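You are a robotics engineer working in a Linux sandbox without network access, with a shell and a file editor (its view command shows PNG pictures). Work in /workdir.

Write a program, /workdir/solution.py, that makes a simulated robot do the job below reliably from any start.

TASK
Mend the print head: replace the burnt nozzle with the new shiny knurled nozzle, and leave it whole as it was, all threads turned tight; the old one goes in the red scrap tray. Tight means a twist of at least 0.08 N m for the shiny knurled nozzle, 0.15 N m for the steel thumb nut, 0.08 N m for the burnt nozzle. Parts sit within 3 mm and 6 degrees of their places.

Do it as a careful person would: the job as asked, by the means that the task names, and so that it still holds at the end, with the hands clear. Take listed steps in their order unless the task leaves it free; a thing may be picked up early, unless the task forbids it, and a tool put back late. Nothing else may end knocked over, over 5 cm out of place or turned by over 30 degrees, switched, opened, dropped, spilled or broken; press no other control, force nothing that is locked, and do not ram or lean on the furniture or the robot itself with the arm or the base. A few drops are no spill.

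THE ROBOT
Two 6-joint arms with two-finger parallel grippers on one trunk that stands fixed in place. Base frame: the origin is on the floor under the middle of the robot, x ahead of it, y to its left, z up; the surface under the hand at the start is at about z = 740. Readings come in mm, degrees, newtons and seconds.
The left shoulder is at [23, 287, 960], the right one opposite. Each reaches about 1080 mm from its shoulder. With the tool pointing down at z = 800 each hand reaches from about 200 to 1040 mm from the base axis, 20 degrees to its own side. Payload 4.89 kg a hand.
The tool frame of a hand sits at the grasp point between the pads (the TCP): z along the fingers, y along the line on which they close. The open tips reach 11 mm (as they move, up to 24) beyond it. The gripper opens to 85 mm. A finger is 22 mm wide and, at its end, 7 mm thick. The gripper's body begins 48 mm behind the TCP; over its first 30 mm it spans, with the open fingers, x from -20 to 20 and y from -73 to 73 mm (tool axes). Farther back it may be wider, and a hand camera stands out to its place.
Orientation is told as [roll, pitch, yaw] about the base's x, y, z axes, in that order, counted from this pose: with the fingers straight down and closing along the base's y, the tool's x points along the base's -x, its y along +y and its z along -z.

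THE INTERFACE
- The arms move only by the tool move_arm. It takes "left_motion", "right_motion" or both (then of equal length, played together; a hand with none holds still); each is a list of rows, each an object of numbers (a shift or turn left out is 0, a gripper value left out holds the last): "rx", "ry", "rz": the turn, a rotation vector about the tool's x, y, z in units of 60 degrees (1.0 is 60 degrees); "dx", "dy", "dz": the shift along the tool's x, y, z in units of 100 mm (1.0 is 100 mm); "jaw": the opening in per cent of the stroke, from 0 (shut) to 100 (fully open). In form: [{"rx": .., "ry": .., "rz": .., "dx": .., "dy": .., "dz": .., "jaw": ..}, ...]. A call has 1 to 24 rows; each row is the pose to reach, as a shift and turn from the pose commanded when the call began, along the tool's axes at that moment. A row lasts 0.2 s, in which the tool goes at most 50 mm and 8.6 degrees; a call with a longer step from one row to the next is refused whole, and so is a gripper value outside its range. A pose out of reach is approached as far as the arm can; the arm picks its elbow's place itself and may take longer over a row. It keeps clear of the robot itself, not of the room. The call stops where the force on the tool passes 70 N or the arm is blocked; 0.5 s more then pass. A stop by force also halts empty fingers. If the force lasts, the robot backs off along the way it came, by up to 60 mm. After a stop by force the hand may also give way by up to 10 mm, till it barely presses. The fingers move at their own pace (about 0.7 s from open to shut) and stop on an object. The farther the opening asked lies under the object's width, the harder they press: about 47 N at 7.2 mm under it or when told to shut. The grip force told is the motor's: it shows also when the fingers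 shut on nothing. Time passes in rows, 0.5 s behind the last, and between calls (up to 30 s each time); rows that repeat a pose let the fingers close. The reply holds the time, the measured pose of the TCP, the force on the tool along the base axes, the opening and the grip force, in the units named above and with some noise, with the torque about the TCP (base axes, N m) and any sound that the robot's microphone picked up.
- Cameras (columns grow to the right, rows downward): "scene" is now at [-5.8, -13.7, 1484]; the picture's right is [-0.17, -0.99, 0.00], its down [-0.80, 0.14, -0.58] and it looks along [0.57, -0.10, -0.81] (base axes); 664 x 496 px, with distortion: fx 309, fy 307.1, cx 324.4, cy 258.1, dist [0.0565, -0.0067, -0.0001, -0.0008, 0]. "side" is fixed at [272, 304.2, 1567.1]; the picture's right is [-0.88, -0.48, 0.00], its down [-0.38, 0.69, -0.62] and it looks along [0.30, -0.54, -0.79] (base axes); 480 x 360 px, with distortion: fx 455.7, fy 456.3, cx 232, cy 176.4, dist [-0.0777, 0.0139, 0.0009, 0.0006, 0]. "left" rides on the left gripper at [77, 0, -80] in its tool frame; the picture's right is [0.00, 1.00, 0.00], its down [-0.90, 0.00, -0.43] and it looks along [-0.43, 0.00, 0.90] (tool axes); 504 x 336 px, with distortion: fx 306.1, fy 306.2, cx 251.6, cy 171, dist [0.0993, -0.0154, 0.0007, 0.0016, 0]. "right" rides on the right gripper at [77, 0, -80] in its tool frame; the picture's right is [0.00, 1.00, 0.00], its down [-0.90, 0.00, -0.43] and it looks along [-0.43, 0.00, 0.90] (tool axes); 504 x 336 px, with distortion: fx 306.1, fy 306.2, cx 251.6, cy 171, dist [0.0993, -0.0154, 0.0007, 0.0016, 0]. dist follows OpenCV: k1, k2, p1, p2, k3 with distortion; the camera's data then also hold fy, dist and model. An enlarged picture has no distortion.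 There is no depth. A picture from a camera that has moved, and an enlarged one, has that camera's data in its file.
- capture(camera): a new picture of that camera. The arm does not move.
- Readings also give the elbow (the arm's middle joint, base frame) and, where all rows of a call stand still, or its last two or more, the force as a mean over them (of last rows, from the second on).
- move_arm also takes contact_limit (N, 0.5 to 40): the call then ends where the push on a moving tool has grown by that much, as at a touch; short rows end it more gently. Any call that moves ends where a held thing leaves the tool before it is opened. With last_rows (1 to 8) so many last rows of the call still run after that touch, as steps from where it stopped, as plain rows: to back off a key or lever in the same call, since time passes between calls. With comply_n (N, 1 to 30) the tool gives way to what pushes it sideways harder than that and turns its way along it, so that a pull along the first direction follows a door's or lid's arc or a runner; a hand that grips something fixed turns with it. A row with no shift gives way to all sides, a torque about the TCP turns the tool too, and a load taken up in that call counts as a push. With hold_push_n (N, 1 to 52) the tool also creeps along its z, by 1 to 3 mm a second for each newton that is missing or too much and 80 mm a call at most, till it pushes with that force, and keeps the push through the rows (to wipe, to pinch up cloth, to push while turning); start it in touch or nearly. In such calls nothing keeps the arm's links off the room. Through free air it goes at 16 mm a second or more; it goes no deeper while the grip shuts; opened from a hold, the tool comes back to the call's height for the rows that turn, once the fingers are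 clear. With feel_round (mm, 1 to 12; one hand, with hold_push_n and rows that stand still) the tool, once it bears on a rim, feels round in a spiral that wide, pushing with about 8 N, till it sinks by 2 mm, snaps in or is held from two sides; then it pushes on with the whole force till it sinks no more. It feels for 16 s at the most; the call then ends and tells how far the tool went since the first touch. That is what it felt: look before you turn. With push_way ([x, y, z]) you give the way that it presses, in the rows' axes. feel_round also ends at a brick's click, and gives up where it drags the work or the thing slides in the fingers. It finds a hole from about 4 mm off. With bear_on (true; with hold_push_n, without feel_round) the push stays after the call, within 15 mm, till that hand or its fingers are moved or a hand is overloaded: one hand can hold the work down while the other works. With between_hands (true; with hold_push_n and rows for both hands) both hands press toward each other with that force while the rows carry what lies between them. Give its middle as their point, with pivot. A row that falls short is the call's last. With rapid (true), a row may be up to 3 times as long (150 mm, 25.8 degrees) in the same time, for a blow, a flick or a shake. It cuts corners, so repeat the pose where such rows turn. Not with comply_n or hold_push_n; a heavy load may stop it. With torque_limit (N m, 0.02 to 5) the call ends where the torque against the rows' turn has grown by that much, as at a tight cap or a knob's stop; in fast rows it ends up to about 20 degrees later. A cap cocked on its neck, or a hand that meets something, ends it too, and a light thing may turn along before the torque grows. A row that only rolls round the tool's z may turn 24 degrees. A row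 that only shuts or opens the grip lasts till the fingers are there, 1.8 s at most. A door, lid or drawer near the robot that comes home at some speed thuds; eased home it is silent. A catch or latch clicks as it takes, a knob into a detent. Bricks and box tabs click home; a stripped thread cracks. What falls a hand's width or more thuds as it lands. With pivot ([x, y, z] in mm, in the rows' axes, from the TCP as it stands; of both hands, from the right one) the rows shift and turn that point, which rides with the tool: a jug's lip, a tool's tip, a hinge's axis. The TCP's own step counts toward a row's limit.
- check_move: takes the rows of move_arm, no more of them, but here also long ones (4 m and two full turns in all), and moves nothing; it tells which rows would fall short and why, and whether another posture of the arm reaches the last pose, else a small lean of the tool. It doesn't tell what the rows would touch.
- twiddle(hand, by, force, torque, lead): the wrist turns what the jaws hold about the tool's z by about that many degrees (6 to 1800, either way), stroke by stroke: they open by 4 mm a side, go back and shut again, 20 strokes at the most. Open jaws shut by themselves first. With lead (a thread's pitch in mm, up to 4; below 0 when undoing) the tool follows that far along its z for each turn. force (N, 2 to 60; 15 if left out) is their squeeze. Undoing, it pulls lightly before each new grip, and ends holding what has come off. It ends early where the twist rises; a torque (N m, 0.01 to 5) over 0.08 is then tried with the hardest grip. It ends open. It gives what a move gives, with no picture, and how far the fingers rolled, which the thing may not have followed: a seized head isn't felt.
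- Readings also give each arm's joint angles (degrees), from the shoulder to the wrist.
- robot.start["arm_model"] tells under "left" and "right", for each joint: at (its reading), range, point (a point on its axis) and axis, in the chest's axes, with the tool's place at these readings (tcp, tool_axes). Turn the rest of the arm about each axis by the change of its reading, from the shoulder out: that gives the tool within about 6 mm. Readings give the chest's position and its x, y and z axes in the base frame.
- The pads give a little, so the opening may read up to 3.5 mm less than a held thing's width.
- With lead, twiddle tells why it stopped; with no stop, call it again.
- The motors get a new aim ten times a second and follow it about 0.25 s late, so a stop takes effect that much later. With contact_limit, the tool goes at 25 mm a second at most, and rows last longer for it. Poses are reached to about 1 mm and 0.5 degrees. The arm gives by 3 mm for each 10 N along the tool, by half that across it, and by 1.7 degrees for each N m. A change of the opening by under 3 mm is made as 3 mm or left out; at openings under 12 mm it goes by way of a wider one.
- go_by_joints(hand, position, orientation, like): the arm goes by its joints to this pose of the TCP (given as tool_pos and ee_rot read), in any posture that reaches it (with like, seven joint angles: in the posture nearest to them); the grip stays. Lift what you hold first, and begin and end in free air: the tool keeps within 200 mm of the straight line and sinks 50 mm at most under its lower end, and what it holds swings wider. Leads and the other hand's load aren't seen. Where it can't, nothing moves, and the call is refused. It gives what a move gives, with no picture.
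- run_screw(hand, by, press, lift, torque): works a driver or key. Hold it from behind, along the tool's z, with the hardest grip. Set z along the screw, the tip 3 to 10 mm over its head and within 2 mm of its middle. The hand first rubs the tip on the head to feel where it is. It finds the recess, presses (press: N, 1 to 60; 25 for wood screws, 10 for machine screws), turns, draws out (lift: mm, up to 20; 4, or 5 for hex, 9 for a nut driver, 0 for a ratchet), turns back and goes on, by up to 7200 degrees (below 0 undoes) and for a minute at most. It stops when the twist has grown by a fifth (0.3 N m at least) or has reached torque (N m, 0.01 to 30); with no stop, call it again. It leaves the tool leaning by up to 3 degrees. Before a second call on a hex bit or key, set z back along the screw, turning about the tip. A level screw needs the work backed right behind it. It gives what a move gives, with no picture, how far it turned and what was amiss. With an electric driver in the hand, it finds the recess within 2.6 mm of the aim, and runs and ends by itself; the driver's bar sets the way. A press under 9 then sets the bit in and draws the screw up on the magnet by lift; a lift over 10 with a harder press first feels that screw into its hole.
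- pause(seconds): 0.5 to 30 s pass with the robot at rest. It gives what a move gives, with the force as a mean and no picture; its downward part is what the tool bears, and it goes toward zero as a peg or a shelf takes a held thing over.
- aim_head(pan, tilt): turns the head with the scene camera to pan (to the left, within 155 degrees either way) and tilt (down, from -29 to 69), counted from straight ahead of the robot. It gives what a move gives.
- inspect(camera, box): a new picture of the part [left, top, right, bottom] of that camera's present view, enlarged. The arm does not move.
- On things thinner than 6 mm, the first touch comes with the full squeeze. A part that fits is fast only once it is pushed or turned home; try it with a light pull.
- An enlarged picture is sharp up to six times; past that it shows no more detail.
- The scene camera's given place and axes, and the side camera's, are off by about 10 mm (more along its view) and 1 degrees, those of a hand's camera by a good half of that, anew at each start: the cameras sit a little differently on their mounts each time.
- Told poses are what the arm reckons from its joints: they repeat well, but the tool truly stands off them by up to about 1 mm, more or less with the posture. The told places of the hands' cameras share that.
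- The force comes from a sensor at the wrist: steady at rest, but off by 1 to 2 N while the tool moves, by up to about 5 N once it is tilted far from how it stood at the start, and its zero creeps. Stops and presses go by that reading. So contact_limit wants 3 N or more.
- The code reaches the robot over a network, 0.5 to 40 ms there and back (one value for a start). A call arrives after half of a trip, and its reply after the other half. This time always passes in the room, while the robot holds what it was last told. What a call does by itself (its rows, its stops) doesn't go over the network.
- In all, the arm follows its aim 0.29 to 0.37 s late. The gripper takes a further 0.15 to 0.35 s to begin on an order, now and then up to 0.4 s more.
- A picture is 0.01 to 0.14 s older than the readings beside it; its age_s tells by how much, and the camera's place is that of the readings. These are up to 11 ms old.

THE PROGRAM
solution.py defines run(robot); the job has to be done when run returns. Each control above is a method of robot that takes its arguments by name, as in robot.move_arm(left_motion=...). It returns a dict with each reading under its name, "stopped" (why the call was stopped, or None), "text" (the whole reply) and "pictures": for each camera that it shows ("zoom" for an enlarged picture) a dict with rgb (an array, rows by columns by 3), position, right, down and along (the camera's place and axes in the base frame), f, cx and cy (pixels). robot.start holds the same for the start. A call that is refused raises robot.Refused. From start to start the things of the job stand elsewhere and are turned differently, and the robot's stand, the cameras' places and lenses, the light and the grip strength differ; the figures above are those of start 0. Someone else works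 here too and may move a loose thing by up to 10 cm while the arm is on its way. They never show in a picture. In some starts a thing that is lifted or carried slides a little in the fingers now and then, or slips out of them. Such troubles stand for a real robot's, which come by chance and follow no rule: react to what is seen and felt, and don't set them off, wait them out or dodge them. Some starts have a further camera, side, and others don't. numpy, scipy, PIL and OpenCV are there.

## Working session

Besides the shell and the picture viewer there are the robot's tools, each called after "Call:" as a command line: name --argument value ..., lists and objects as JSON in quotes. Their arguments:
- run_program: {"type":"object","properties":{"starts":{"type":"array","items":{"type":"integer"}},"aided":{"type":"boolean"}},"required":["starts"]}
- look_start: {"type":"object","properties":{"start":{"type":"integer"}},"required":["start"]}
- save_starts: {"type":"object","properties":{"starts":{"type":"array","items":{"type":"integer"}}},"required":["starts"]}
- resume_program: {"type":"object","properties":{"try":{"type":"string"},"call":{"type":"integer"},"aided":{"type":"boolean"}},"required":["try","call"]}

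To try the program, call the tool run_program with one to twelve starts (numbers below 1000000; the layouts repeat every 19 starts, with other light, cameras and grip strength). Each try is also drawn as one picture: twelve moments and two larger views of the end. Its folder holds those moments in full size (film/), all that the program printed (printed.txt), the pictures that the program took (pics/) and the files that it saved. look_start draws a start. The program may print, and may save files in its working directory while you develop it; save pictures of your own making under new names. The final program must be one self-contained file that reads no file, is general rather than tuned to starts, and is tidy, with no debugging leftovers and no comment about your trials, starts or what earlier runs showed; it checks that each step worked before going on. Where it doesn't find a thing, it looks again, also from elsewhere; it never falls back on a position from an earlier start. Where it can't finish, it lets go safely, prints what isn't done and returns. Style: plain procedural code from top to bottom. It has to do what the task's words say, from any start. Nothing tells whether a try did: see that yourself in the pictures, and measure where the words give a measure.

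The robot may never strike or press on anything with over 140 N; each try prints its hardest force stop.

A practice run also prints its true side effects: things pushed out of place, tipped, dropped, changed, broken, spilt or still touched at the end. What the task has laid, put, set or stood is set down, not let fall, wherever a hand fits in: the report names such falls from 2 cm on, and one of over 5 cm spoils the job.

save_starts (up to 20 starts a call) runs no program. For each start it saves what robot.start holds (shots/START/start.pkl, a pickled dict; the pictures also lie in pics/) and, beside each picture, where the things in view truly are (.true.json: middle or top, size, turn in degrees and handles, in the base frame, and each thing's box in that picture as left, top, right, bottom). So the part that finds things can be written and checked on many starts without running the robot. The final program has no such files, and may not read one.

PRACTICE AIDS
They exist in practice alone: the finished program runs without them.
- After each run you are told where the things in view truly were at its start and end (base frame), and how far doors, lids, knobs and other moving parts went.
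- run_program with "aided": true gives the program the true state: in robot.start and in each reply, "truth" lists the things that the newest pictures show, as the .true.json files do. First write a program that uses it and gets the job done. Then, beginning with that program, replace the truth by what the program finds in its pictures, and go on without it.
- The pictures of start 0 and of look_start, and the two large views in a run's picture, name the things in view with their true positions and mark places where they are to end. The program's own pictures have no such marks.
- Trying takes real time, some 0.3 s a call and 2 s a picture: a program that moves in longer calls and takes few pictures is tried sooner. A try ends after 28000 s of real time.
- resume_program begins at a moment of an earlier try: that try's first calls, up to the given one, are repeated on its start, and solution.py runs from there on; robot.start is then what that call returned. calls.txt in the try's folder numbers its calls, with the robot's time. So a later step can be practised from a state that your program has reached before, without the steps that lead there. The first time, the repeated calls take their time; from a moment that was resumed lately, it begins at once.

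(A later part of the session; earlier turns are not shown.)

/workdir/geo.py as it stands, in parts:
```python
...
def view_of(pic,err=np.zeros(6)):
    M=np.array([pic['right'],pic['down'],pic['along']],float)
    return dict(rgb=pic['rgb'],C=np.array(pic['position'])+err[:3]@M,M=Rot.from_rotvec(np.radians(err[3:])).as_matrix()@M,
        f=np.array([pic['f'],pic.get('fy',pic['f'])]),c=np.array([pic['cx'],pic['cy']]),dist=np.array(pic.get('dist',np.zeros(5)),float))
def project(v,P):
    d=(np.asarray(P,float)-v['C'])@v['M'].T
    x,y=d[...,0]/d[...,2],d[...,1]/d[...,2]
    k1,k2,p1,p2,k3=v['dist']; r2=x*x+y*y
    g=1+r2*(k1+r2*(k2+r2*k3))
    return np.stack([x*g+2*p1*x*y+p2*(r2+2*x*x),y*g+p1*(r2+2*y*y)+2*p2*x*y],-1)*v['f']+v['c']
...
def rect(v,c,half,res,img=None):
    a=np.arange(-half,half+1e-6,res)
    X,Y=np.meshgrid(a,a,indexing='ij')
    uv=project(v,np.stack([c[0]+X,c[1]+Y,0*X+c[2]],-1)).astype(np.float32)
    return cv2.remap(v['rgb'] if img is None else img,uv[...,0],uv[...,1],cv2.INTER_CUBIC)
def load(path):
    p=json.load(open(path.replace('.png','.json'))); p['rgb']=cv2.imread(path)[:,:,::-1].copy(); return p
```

```bash
cd /workdir; ls; cat lib.py; cat geo.py; nproc; free -g
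```

```text
cal0.pkl
exp.py
geo.py
lib.py
m.png
m2.py
m3.py
mont.py
pics
runs
shots
solution.py
start0
t1.py
tab.py
import numpy as np, cv2, pickle
from scipy.spatial.transform import Rotation as Rot
np.set_printoptions(precision=2,suppress=True,linewidth=160)
R0=np.diag([-1.,1.,-1.])
def rot_of(rpy): return Rot.from_euler('xyz',rpy,degrees=True).as_matrix()@R0
def rpy_of(R): return Rot.from_matrix(R@R0.T).as_euler('xyz',degrees=True)
G={}
H='left'
def init(robot):
    G['robot']=robot; G['last']=robot.start; G['truth']={}
    note(robot.start)
def note(r):
    if 'left_ee_rot' in r: G['last']=r
    for t in r.get('truth',[]) or []:
        G['truth'][t['name']]=t
    return r
def call(name,**k):
    G['n']=G.get('n',0)+1
    if G['n']>900: raise RuntimeError('too many calls')
    return note(getattr(G['robot'],name)(**k))
def pos(h=None): return np.array(G['last'][(h or H)+'_tool_pos'])
def ori(h=None): return rot_of(G['last'][(h or H)+'_ee_rot'])
def show(tag='',h=None):
    r=G['last'];h=h or H
    extra=[l for l in r['text'].split('\n') if not (l.startswith(('left_','right_','chest','head pan','time_s','left joints','right joints')))]
    print(tag,'t',r['time_s'],'p',r[h+'_tool_pos'],'r',r[h+'_ee_rot'],'F',r[h+'_contact_force'],'M',r[h+'_moment'],'w',r[h+'_gripper_width'],'gf',r[h+'_finger_force'],'stop',(r['stopped'] or '')[:60],[e for e in extra if e!=r['stopped']])
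def rows_to(p,R,step=40,turn=8,jaw=None,h=None,hold=0):
    p0,Rc=pos(h),ori(h)
    d=Rc.T@(np.array(p,float)-p0); rv=np.degrees(Rot.from_matrix(Rc.T@R).as_rotvec())
    n=max(1,int(np.ceil(max(np.linalg.norm(d)/step,np.linalg.norm(rv)/turn))))
    rows=[]
    for i in range(1,n+1):
        f=i/n
        row=dict(zip(['dx','dy','dz','rx','ry','rz'],[float(v) for v in np.r_[d*f/100,rv*f/60]]))
        if jaw is not None: row['jaw']=float(np.clip(jaw/0.85,0,100))
        rows.append(row)
    return rows+[rows[-1]]*hold
def move(p,R=None,step=40,turn=8,jaw=None,h=None,hold=0,**k):
    h=h or H
    R=ori(h) if R is None else R
    rows=rows_to(p,R,step,turn,jaw,h,hold)
    for _ in range(len(rows)//24+2):
        r=call('move_arm',**{h+'_motion':rows[:24]},**k)
        if 'out of reach' in r['text']:
            show('REACH'); raise RuntimeError('out of reach')
        if len(rows)<=24 or r['stopped']: return r
        rows=rows_to(p,R,step,turn,jaw,h,hold)
    return r
def grip(w,h=None,n=1,**k):
    return call('move_arm',**{(h or H)+'_motion':[{'jaw':float(np.clip(w/0.85,0,100))}]*n},**k)
def project(cam,P):
    d=np.array(P,float)-cam['position']
    x,y=d@cam['right']/(d@cam['along']),d@cam['down']/(d@cam['along'])
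    k1,k2,p1,p2,k3=cam.get('dist',np.zeros(5)); r2=x*x+y*y
    g=1+k1*r2+k2*r2*r2+k3*r2**3
    xd=x*g+2*p1*x*y+p2*(r2+2*x*x); yd=y*g+p1*(r2+2*y*y)+2*p2*x*y
    return np.array([cam['cx']+cam['f']*xd,cam['cy']+cam.get('fy',cam['f'])*yd])
def zoom_at(P,half_mm,h=None):
    h=h or H
    cam=dict(G['robot'].start['pictures'].get(h) or G.get('cam') or call('capture',camera=h)['pictures'][h]); G['cam']=cam
    R=ori(h); cam['position']=pos(h)+R@np.array([77,0,-80.]); cam['right']=R@[0,1,0.]; cam['down']=R@[-.902,0,-.4314]; cam['along']=R@[-.4314,0,.902]
    u=project(cam,P); hw=max(28,half_mm*cam['f']/((np.array(P)-cam['position'])@cam['along']))
    box=[u[0]-1.5*hw,u[1]-hw,u[0]+1.5*hw,u[1]+hw]
    box=[int(max(0,box[0])),int(max(0,box[1])),int(min(504,box[2])),int(min(336,box[3]))]
    return call('inspect',camera=h,box=box)['pictures']['zoom']
def look_from(P,dist,R,h=None):
    along=R@np.array([-.4314,0,.902])
    c=np.array(P,float)-dist*along
    return move(c-R@np.array([77,0,-80.]),R,hold=1,h=h)
def tr(*names):
    for n in names:
        t=G['truth'].get(n); print('   TRUTH',n,t and (t['centre'],t['yaw'],t['tilt'],t['foot_top_z']))
CAM1={'f':306.1,'fy':306.2,'cx':251.6,'cy':171.0}
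import numpy as np, cv2, pickle, json
from scipy.spatial.transform import Rotation as Rot
from scipy.optimize import least_squares
np.set_printoptions(precision=2,suppress=True,linewidth=160)
def view_of(pic,err=np.zeros(6)):
    M=np.array([pic['right'],pic['down'],pic['along']],float)
    return dict(rgb=pic['rgb'],C=np.array(pic['position'])+err[:3]@M,M=Rot.from_rotvec(np.radians(err[3:])).as_matrix()@M,
        f=np.array([pic['f'],pic.get('fy',pic['f'])]),c=np.array([pic['cx'],pic['cy']]),dist=np.array(pic.get('dist',np.zeros(5)),float))
def project(v,P):
    d=(np.asarray(P,float)-v['C'])@v['M'].T
    x,y=d[...,0]/d[...,2],d[...,1]/d[...,2]
    k1,k2,p1,p2,k3=v['dist']; r2=x*x+y*y
    g=1+r2*(k1+r2*(k2+r2*k3))
    return np.stack([x*g+2*p1*x*y+p2*(r2+2*x*x),y*g+p1*(r2+2*y*y)+2*p2*x*y],-1)*v['f']+v['c']
def on_plane(v,uv,z):
    K=np.array([[v['f'][0],0,v['c'][0]],[0,v['f'][1],v['c'][1]],[0,0,1]])
    n=cv2.undistortPoints(np.array(uv,float).reshape(-1,1,2),K,v['dist']).reshape(-1,2)
    d=np.c_[n,np.ones(len(n))]@v['M']
    return (v['C']+d*((z-v['C'][2])/d[:,2:])).reshape(np.shape(uv)[:-1]+(3,))
def rect(v,c,half,res,img=None):
    a=np.arange(-half,half+1e-6,res)
    X,Y=np.meshgrid(a,a,indexing='ij')
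    uv=project(v,np.stack([c[0]+X,c[1]+Y,0*X+c[2]],-1)).astype(np.float32)
    return cv2.remap(v['rgb'] if img is None else img,uv[...,0],uv[...,1],cv2.INTER_CUBIC)
def load(path):
    p=json.load(open(path.replace('.png','.json'))); p['rgb']=cv2.imread(path)[:,:,::-1].copy(); return p
2
               total        used        free      shared  buff/cache   available
Mem:               3           0           3           0           0           3
Swap:              0           0           0
```

```bash
cd /workdir; cat exp.py; cat t1.py; ls runs; cat mont.py
```

```text
def turn_to(p,yaw):
    y0=G['last']['left_joint angles'][6]-G['last']['left_joint angles'][0]
    if abs(yaw-y0)>120:
        move((pos()+np.array(p))/2,rot_of([0,0,(y0+yaw)/2]))
    move(p,rot_of([0,0,yaw]),hold=2)
def run(robot):
    init(robot)
    T=dict(G['truth']); out={'start':{k:v for k,v in robot.start.items()},'views':[]}
    head=np.array(T['silicone sock']['centre']); mid=head+[0,-27,0]
    move([400,-560,1100],h='right')
    def shot(tag,z=None):
        pic=call('capture',camera='left')['pictures']['left'] if z is None else zoom_at(*z)
        out['views'].append((tag,pic,pos(),ori(),dict(G['truth'])))
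    for yaw in [90,0,-90,-180]:
        turn_to([mid[0],mid[1],990],yaw); shot('high')
    for yaw in [-180,-90,0,90]:
        turn_to([mid[0],mid[1],890],yaw); shot('low')
    n=G['truth']['shiny knurled nozzle']; c=np.array(n['centre'])
    for yaw in [70,-20]:
        turn_to([c[0],c[1],890],yaw); shot('nozzle',(c,30))
    print(n)
    pickle.dump(out,open('data.pkl','wb'))
from geo import *
def hole(v,c,half,dark=True,r=4):
    im=rect(v,c,half,0.2).astype(np.float32)
    return im
def ringfind(v,c,radii,half):
    res=0.2; R=max(radii)+half+1.5; R=round(R/res)*res
    im=cv2.GaussianBlur(np.sqrt(rect(v,c,R,res).astype(np.float32).clip(0)),(0,0),1.0)
    gx,gy=np.gradient(im,axis=(0,1)); n=im.shape[0]; m=int(half/res); o=n//2
    best=None
    for r in radii:
        S=0
        for t in np.arange(48)*np.pi/24:
            i,j=o+int(round(r*np.cos(t)/res)),o+int(round(r*np.sin(t)/res))
            g=np.linalg.norm((gx*np.cos(t)+gy*np.sin(t))[i-m:i+m+1,j-m:j+m+1],axis=2)
            S=S+g/(g+0.4)/48
        S=cv2.GaussianBlur(S,(0,0),0.8)
        k=np.unravel_index(S.argmax(),S.shape)
        if best is None or S.max()>best[0]: best=(S.max(),r,np.array(c)+[(k[0]-m)*res,(k[1]-m)*res,0])
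    return best
out={}
for s in [0,2,3,4,5,6,7,8,9,10,11,12]:
    D=pickle.load(open(f'runs/014_start{s}/data.pkl','rb'))
    T={t['name']:t for t in D['start']['truth']}
    h=np.array(T['silicone sock']['centre']); h[2]=740
    pics=[v[1] for v in D['views'][:8]]
    X=np.array([[0,0,103],[0,-54,94],[32,28,6],[-32,28,6],[32,-76,6],[-32,-76,6]],float)+h
    err=np.zeros(6)
    for it,half in enumerate([9,4,2]):
        obs=[]
        for i,p in enumerate(pics):
            v=view_of(p,err)
            for k in range(6 if it else 2):
                sc,r,c=ringfind(v,X[k],[[11,12,13],[3.2,3.6,10.3],[3.4,3.8]][min(k,2)] ,half)
                if sc>0.33: obs.append((i,k,project(v,c),r,sc))
        def f(x):
            vs=[view_of(p,x[:6]) for p in pics]; Y=x[6:].reshape(-1,3)
            return np.r_[np.concatenate([project(vs[i],Y[k])-uv for i,k,uv,_,_ in obs])/0.3,x[:3]/5,x[3:6]/0.6,(Y[0,2]-843)*10,((Y-X)/(3 if it else 0.5)).ravel()]
        o=least_squares(f,np.r_[err,X.ravel()],loss='cauchy'); err=o.x[:6]; X=o.x[6:].reshape(-1,3)
    r=np.abs(o.fun[:2*len(obs)])*0.3
    print(s,err,len(obs),'med',np.median(r).round(2),(X-h).ravel())
    out[s]=(err,X)
pickle.dump(out,open('cal0.pkl','wb'))
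002_start1
003_start1
004_start1
005_start1
006_start1
007_start1
008_start1
009_start1
010_start1
011_start1
012_start1
013_start1
014_start0
014_start10
014_start11
014_start12
014_start2
014_start3
014_start4
014_start5
014_start6
014_start7
014_start8
014_start9
import sys,cv2,numpy as np
out=sys.argv[1]; cols=int(sys.argv[2]); fs=sys.argv[3:]
ims=[cv2.imread(f) for f in fs]
W=max(i.shape[1] for i in ims); Hh=max(i.shape[0] for i in ims)
rows=(len(ims)+cols-1)//cols
M=np.zeros((rows*Hh,cols*W,3),np.uint8)
for k,(i,f) in enumerate(zip(ims,fs)):
    y,x=k//cols*Hh,k%cols*W
    M[y:y+i.shape[0],x:x+i.shape[1]]=i
    cv2.putText(M,f.split('/')[1][:14]+' '+f.split('/')[-1][:-4] if '/' in f else f,(x+3,y+12),0,0.4,(255,0,255),1)
cv2.imwrite(out,M)
```

```bash
cd /workdir; cat > v1.py <<'E'
from geo import *
import sys
s=int(sys.argv[1])
D=pickle.load(open(f'runs/014_start{s}/data.pkl','rb'))
ims=[v[1]['rgb'] for v in D['views']]
M=np.zeros((336*3,504*3,3),np.uint8)
for k,i in enumerate(ims[:9]): M[k//3*336:k//3*336+i.shape[0],k%3*504:k%3*504+i.shape[1]]=i
cv2.imwrite('m.png',M[:,:,::-1])
E
python v1.py 0; ls start0/pics
```

```text
000_left.json
000_left.png
000_right.json
000_right.png
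000_scene.json
000_scene.png
000_side.json
000_side.png
```

View /workdir/m.png

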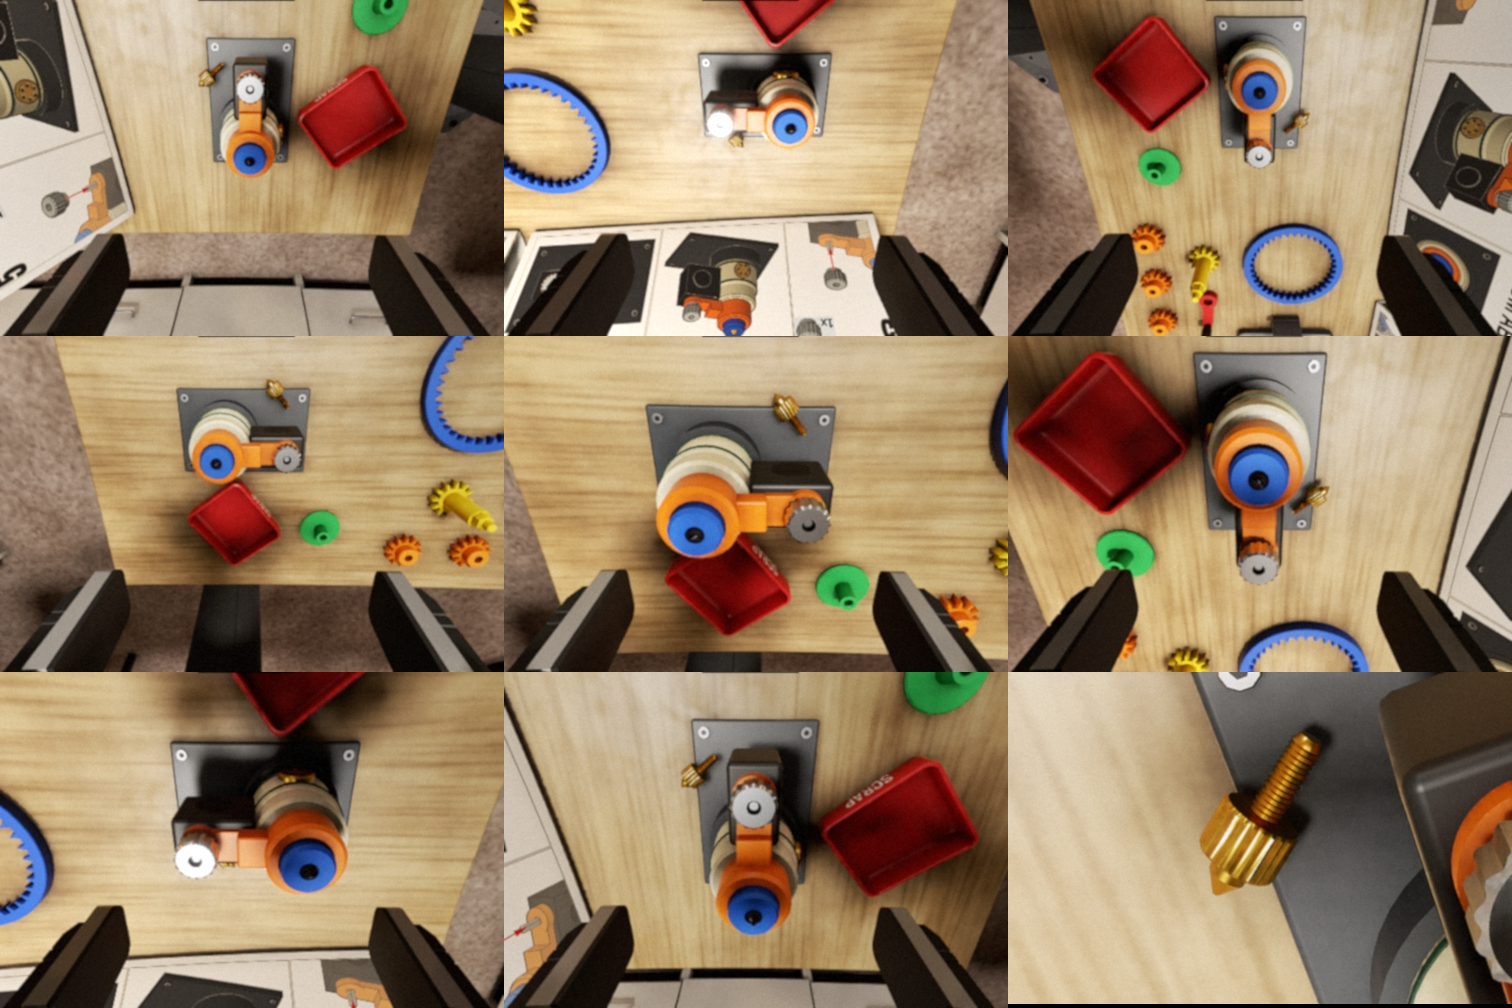

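View /workdir/start0/pics/000_scene.png

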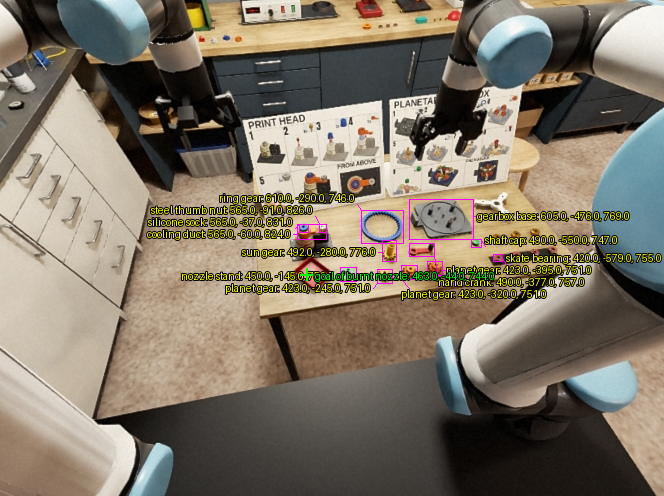

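```bash
cd /workdir; df -h . | tail -1; cat > t2.py <<'E'
from geo import *
cal=pickle.load(open('cal0.pkl','rb'))
tiles=[]
for s in [0,2,3,4,5,6,7,8,9,10,11,12]:
    D=pickle.load(open(f'runs/014_start{s}/data.pkl','rb'))
    T={t['name']:t for t in D['start']['truth']}
    h=np.array(T['silicone sock']['centre']); h[2]=740
    row=[]
    for v in D['views'][:4]:
        row.append(rect(view_of(v[1],cal[s][0]),h,250,3)[::-1,::-1])
    tiles.append(np.hstack(row))
M=np.vstack([np.hstack(tiles[i:i+2]) for i in range(0,12,2)])
cv2.imwrite('m.png',M[:,:,::-1])
E
python t2.py
```

```text
/dev/vda        252G  1.7G   80G   3% /
```

View /workdir/m.png

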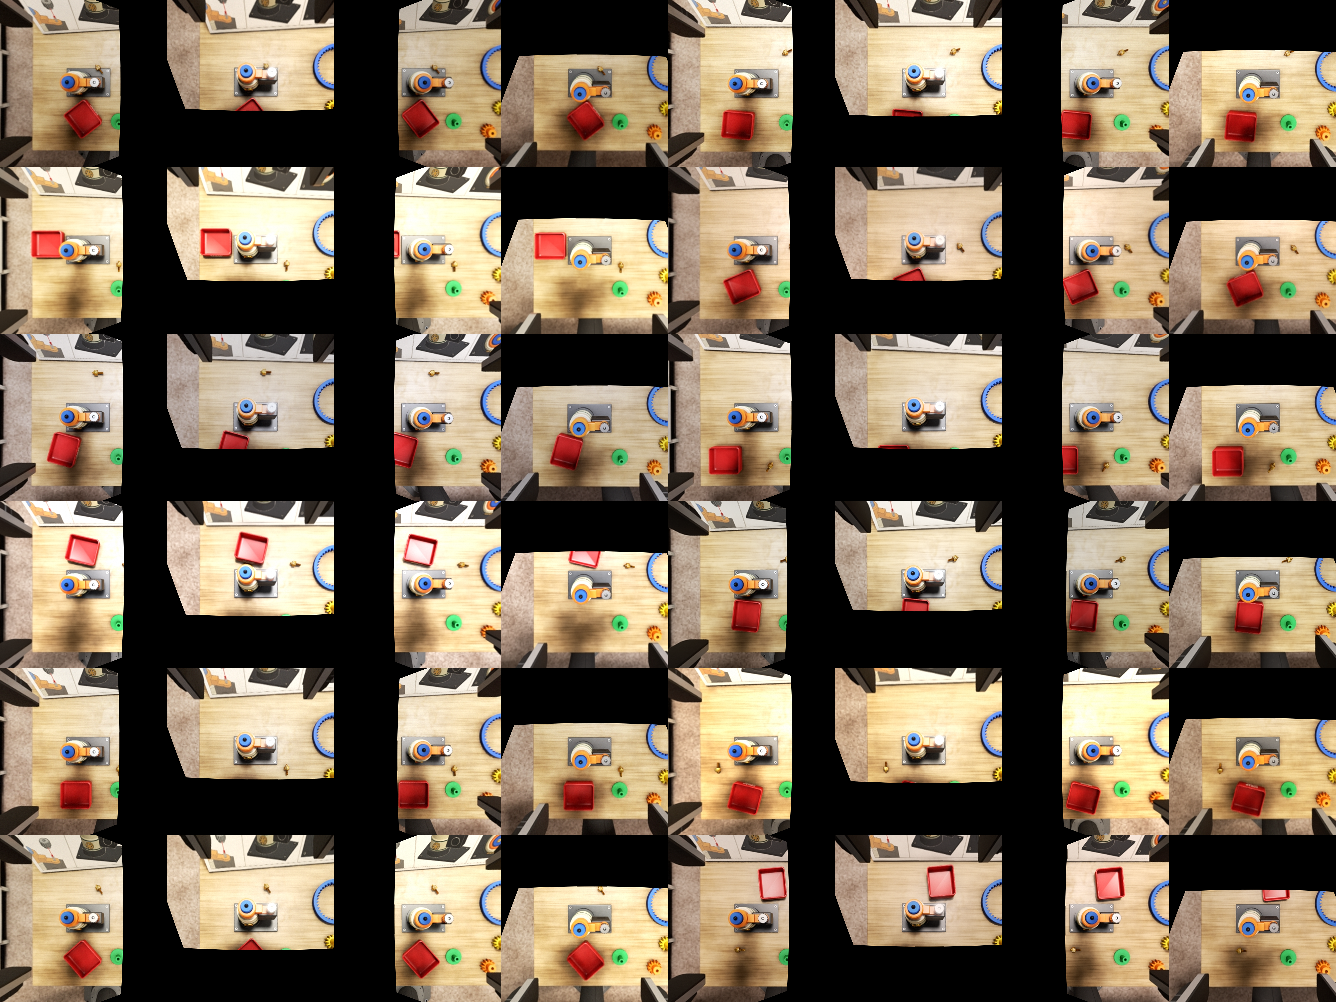

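```bash
cd /workdir; cat > t3.py <<'E'
from geo import *
cal=pickle.load(open('cal0.pkl','rb'))
tiles=[]
def chroma(rgb):
    L=np.log(cv2.GaussianBlur(rgb.astype(np.float32),(0,0),1.0)+8)
    return np.dstack([L[...,0]-L[...,1],L[...,2]-L[...,1],L[...,1]])
for s in [0,2,3,4,5,6,7,8,9,10,11,12]:
    D=pickle.load(open(f'runs/014_start{s}/data.pkl','rb'))
    T={t['name']:t for t in D['start']['truth']}
    h=np.array(T['silicone sock']['centre']); h[2]=740
    row=[]
    out=[]
    for v in D['views'][:4]:
        V=view_of(v[1],cal[s][0]); c=chroma(V['rgb'])
        m=rect(V,h,250,3,c)[::-1,::-1]
        core=rect(V,h,130,3,c).reshape(-1,3); core=core[core[:,2]>1]
        w=np.median(core,0); out.append(w)
        d=m-w
        im=np.dstack([128+d[...,0]*900,128+0*d[...,2],128+d[...,1]*400]).clip(0,255).astype(np.uint8)
        im[m[...,2]<1]=0
        row.append(im)
    print(s,np.array(out).ravel())
    tiles.append(np.hstack(row))
M=np.vstack([np.hstack(tiles[i:i+2]) for i in range(0,12,2)])
cv2.imwrite('m.png',M[:,:,::-1])
E
python t3.py
```

```text
0 [ 0.13 -0.25  5.15  0.11 -0.2   5.34  0.11 -0.19  5.14  0.15 -0.3   5.09]
2 [ 0.09 -0.2   5.35  0.08 -0.16  5.45  0.08 -0.15  5.34  0.11 -0.24  5.36]
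3 [ 0.09 -0.21  5.4   0.03 -0.14  5.51  0.05 -0.18  5.47  0.11 -0.24  5.36]
4 [ 0.13 -0.19  5.28  0.12 -0.16  5.35  0.12 -0.15  5.31  0.15 -0.22  5.24]
5 [ 0.08 -0.12  5.31  0.07 -0.09  5.3   0.07 -0.08  5.35  0.09 -0.14  5.18]
6 [ 0.1  -0.2   5.27  0.08 -0.14  5.35  0.09 -0.15  5.28  0.11 -0.23  5.26]
7 [ 0.11 -0.21  5.4   0.06 -0.14  5.47  0.07 -0.16  5.44  0.12 -0.24  5.36]
8 [ 0.1  -0.2   5.27  0.07 -0.14  5.39  0.08 -0.13  5.19  0.11 -0.24  5.22]
9 [ 0.1  -0.23  5.33  0.09 -0.18  5.39  0.09 -0.17  5.34  0.12 -0.28  5.23]
10 [ 0.08 -0.31  5.43  0.11 -0.26  5.41  0.05 -0.25  5.46  0.15 -0.36  5.21]
11 [ 0.11 -0.23  5.34  0.09 -0.18  5.44  0.08 -0.18  5.42  0.11 -0.26  5.38]
12 [ 0.15 -0.23  5.19  0.13 -0.17  5.24  0.15 -0.19  5.21  0.16 -0.28  5.14]
```

View /workdir/m.png

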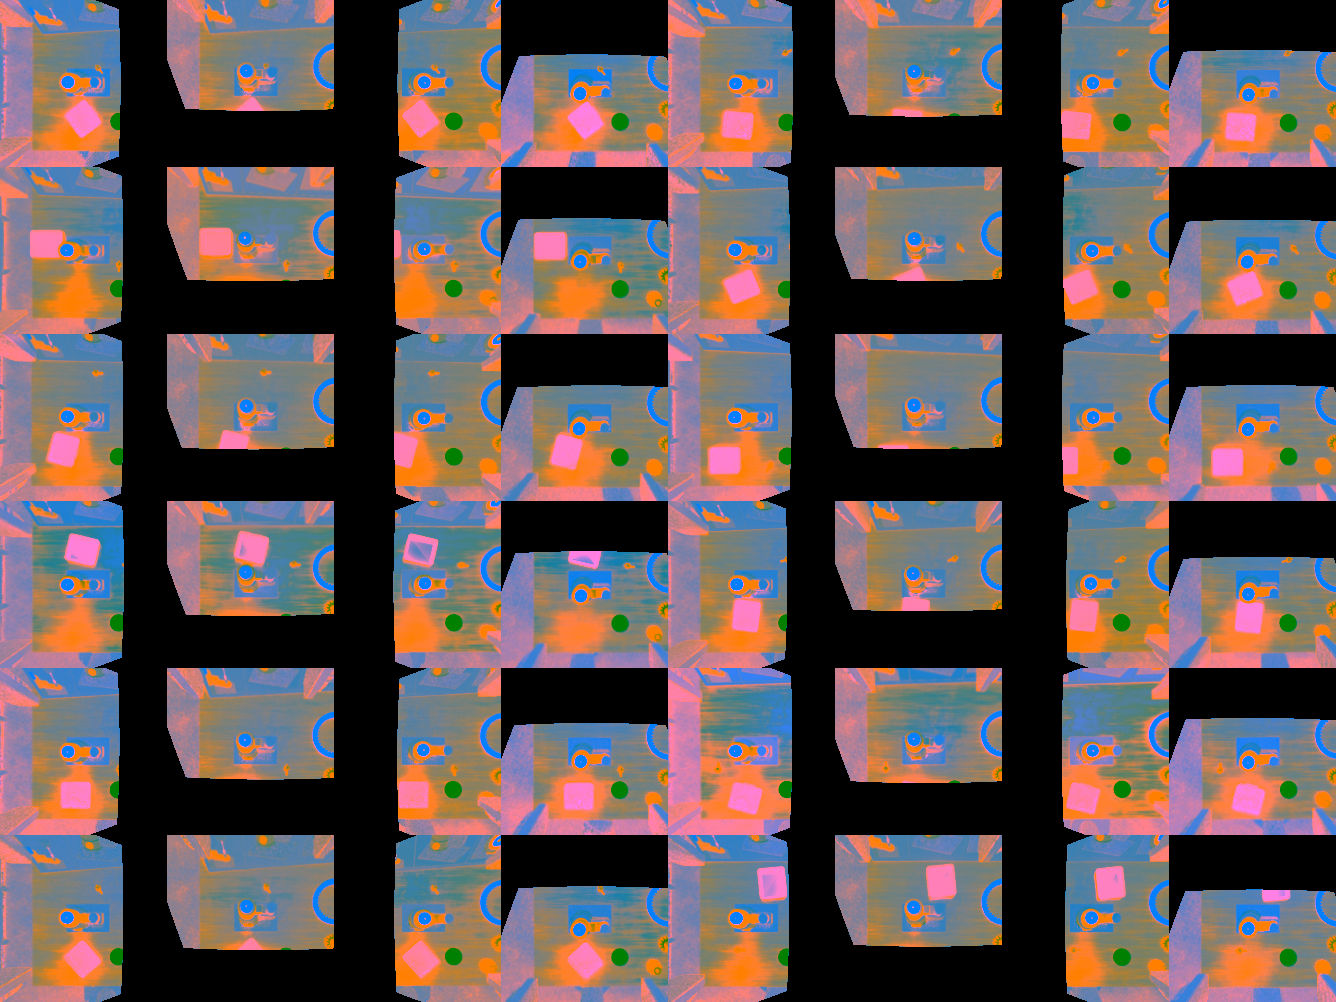

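```bash
cd /workdir; cat > t4.py <<'E'
from geo import *
import warnings; warnings.simplefilter('ignore')
cal=pickle.load(open('cal0.pkl','rb'))
tiles=[]
def chroma(rgb,s=1.0):
    L=np.log(cv2.GaussianBlur(rgb.astype(np.float32),(0,0),s)+8)
    return np.dstack([L[...,0]-L[...,1],L[...,2]-L[...,1],L[...,1]])
def top(v,c,half,res,img):
    a=np.arange(-half,half+1e-6,res)
    X,Y=np.meshgrid(a,a,indexing='ij')
    uv=project(v,np.stack([c[0]+X,c[1]+Y,0*X+c[2]],-1)).astype(np.float32)
    m=cv2.remap(img,uv[...,0],uv[...,1],cv2.INTER_LINEAR)
    ok=(uv[...,0]>3)&(uv[...,0]<500)&(uv[...,1]>3)&(uv[...,1]<332)&((uv[...,1]<222)|(abs(uv[...,0]-252)<105))
    m[~ok]=np.nan
    return m
for s in [0,2,3,4,5,6,7,8,9,10,11,12]:
    D=pickle.load(open(f'runs/014_start{s}/data.pkl','rb'))
    T={t['name']:t for t in D['start']['truth']}
    h=np.array(T['silicone sock']['centre']); h[2]=740
    E=[];C=[]
    for v in D['views'][:4]:
        V=view_of(v[1],cal[s][0]); c=chroma(V['rgb'])
        m=top(V,h,250,2,c); C.append(m)
        k=np.ones((3,3),np.uint8)
        g=cv2.morphologyEx(np.nan_to_num(m),cv2.MORPH_GRADIENT,k)
        g=np.linalg.norm(g*[2,1.5,1],axis=2)
        g[cv2.dilate(np.isnan(m[...,0]).astype(np.uint8),k)>0]=np.nan
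        E.append(g)
    e=np.nanmedian(E,0); c=np.nanmedian(C,0)
    im=np.dstack([e*500]*3); im[np.isnan(e)]=(0,0,128); im[e>0.28]=(255,0,0)
    tiles.append(im.clip(0,255).astype(np.uint8)[::-1,::-1])
M=np.vstack([np.hstack(tiles[i:i+4]) for i in range(0,12,4)])
cv2.imwrite('m.png',cv2.resize(M[:,:,::-1],None,fx=1.3,fy=1.3))
E
python t4.py
```

```text
(no output)
```

View /workdir/m.png

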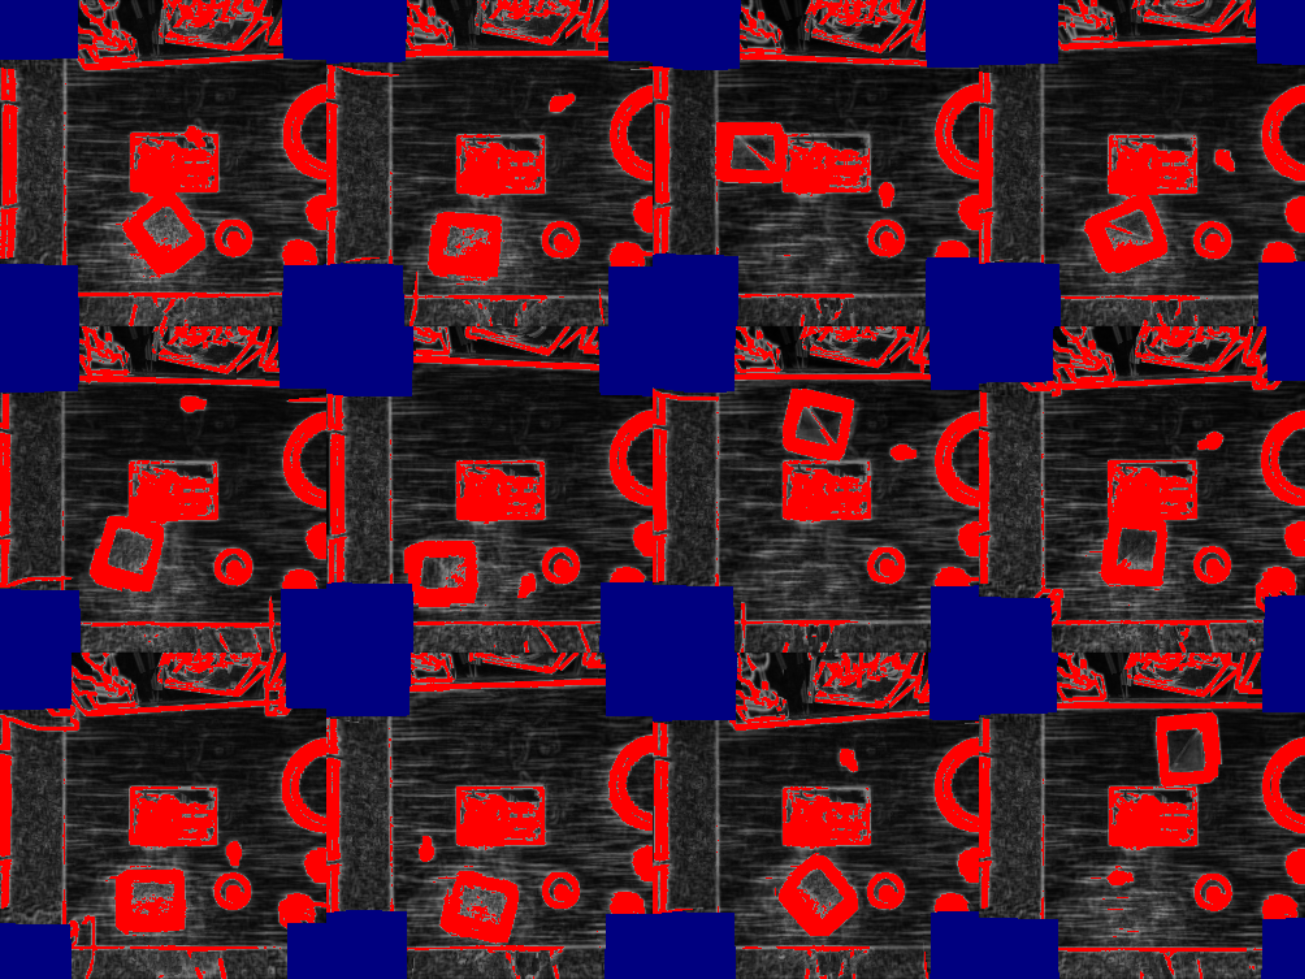

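```bash
cd /workdir; python - <<'E'
import re
s=open('t4.py').read()
s=s.replace("im=np.dstack([e*500]*3); im[np.isnan(e)]=(0,0,128); im[e>0.28]=(255,0,0)",
"""hue=c[...,0]+0.42*c[...,1]; core=np.nanmedian(hue[60:190,60:190]); hue=cv2.blur(hue-core,(3,3))
    im=np.dstack([128+hue*1500]*3); im[np.isnan(e)]=(0,0,128); im[abs(hue)>0.055]=(0,160,0);im[e>0.3]=(255,0,0); print(s,core,np.nanmedian(hue[100:150,215:235]))""")
open('t5.py','w').write(s)
E
python t5.py
```

```text
0 0.017359683 nan
2 0.003519794 nan
3 -0.012973428 nan
4 0.04720429 nan
5 0.024344906 nan
6 0.019893555 nan
7 0.012926401 nan
8 0.0053595435 nan
9 0.009533804 nan
10 -0.012286689 nan
11 0.001673989 nan
12 0.04969365 nan
```

View /workdir/m.png

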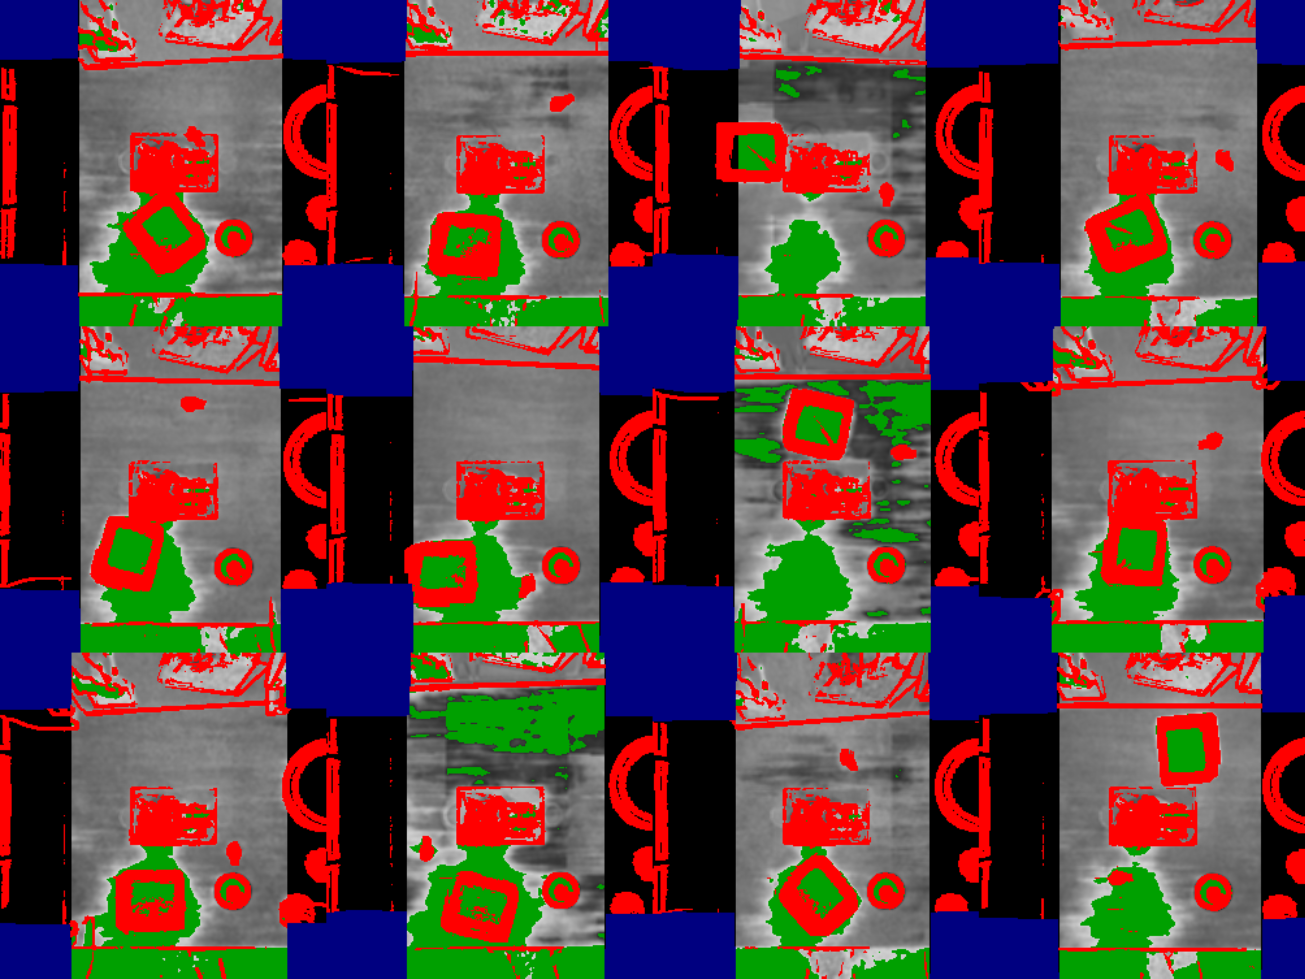

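```bash
cd /workdir; python - <<'E'
s=open('t4.py').read()
s=s.replace("""        g=cv2.morphologyEx(np.nan_to_num(m),cv2.MORPH_GRADIENT,k)
        g=np.linalg.norm(g*[2,1.5,1],axis=2)
        g[cv2.dilate(np.isnan(m[...,0]).astype(np.uint8),k)>0]=np.nan""",
"""        f=np.dstack([4*(m[...,0]+0.55*m[...,1]),1.2*m[...,1],0.8*m[...,2]])
        f=ndi.gaussian_filter(f,(0.8,0.8,0),truncate=2)
        g=np.linalg.norm(np.gradient(f,axis=(0,1)),axis=(0,3))*3""").replace("import warnings","from scipy import ndimage as ndi\nimport warnings").replace("e>0.28","e>0.22")
open('t5.py','w').write(s)
E
python t5.py
```

```text
(no output)
```

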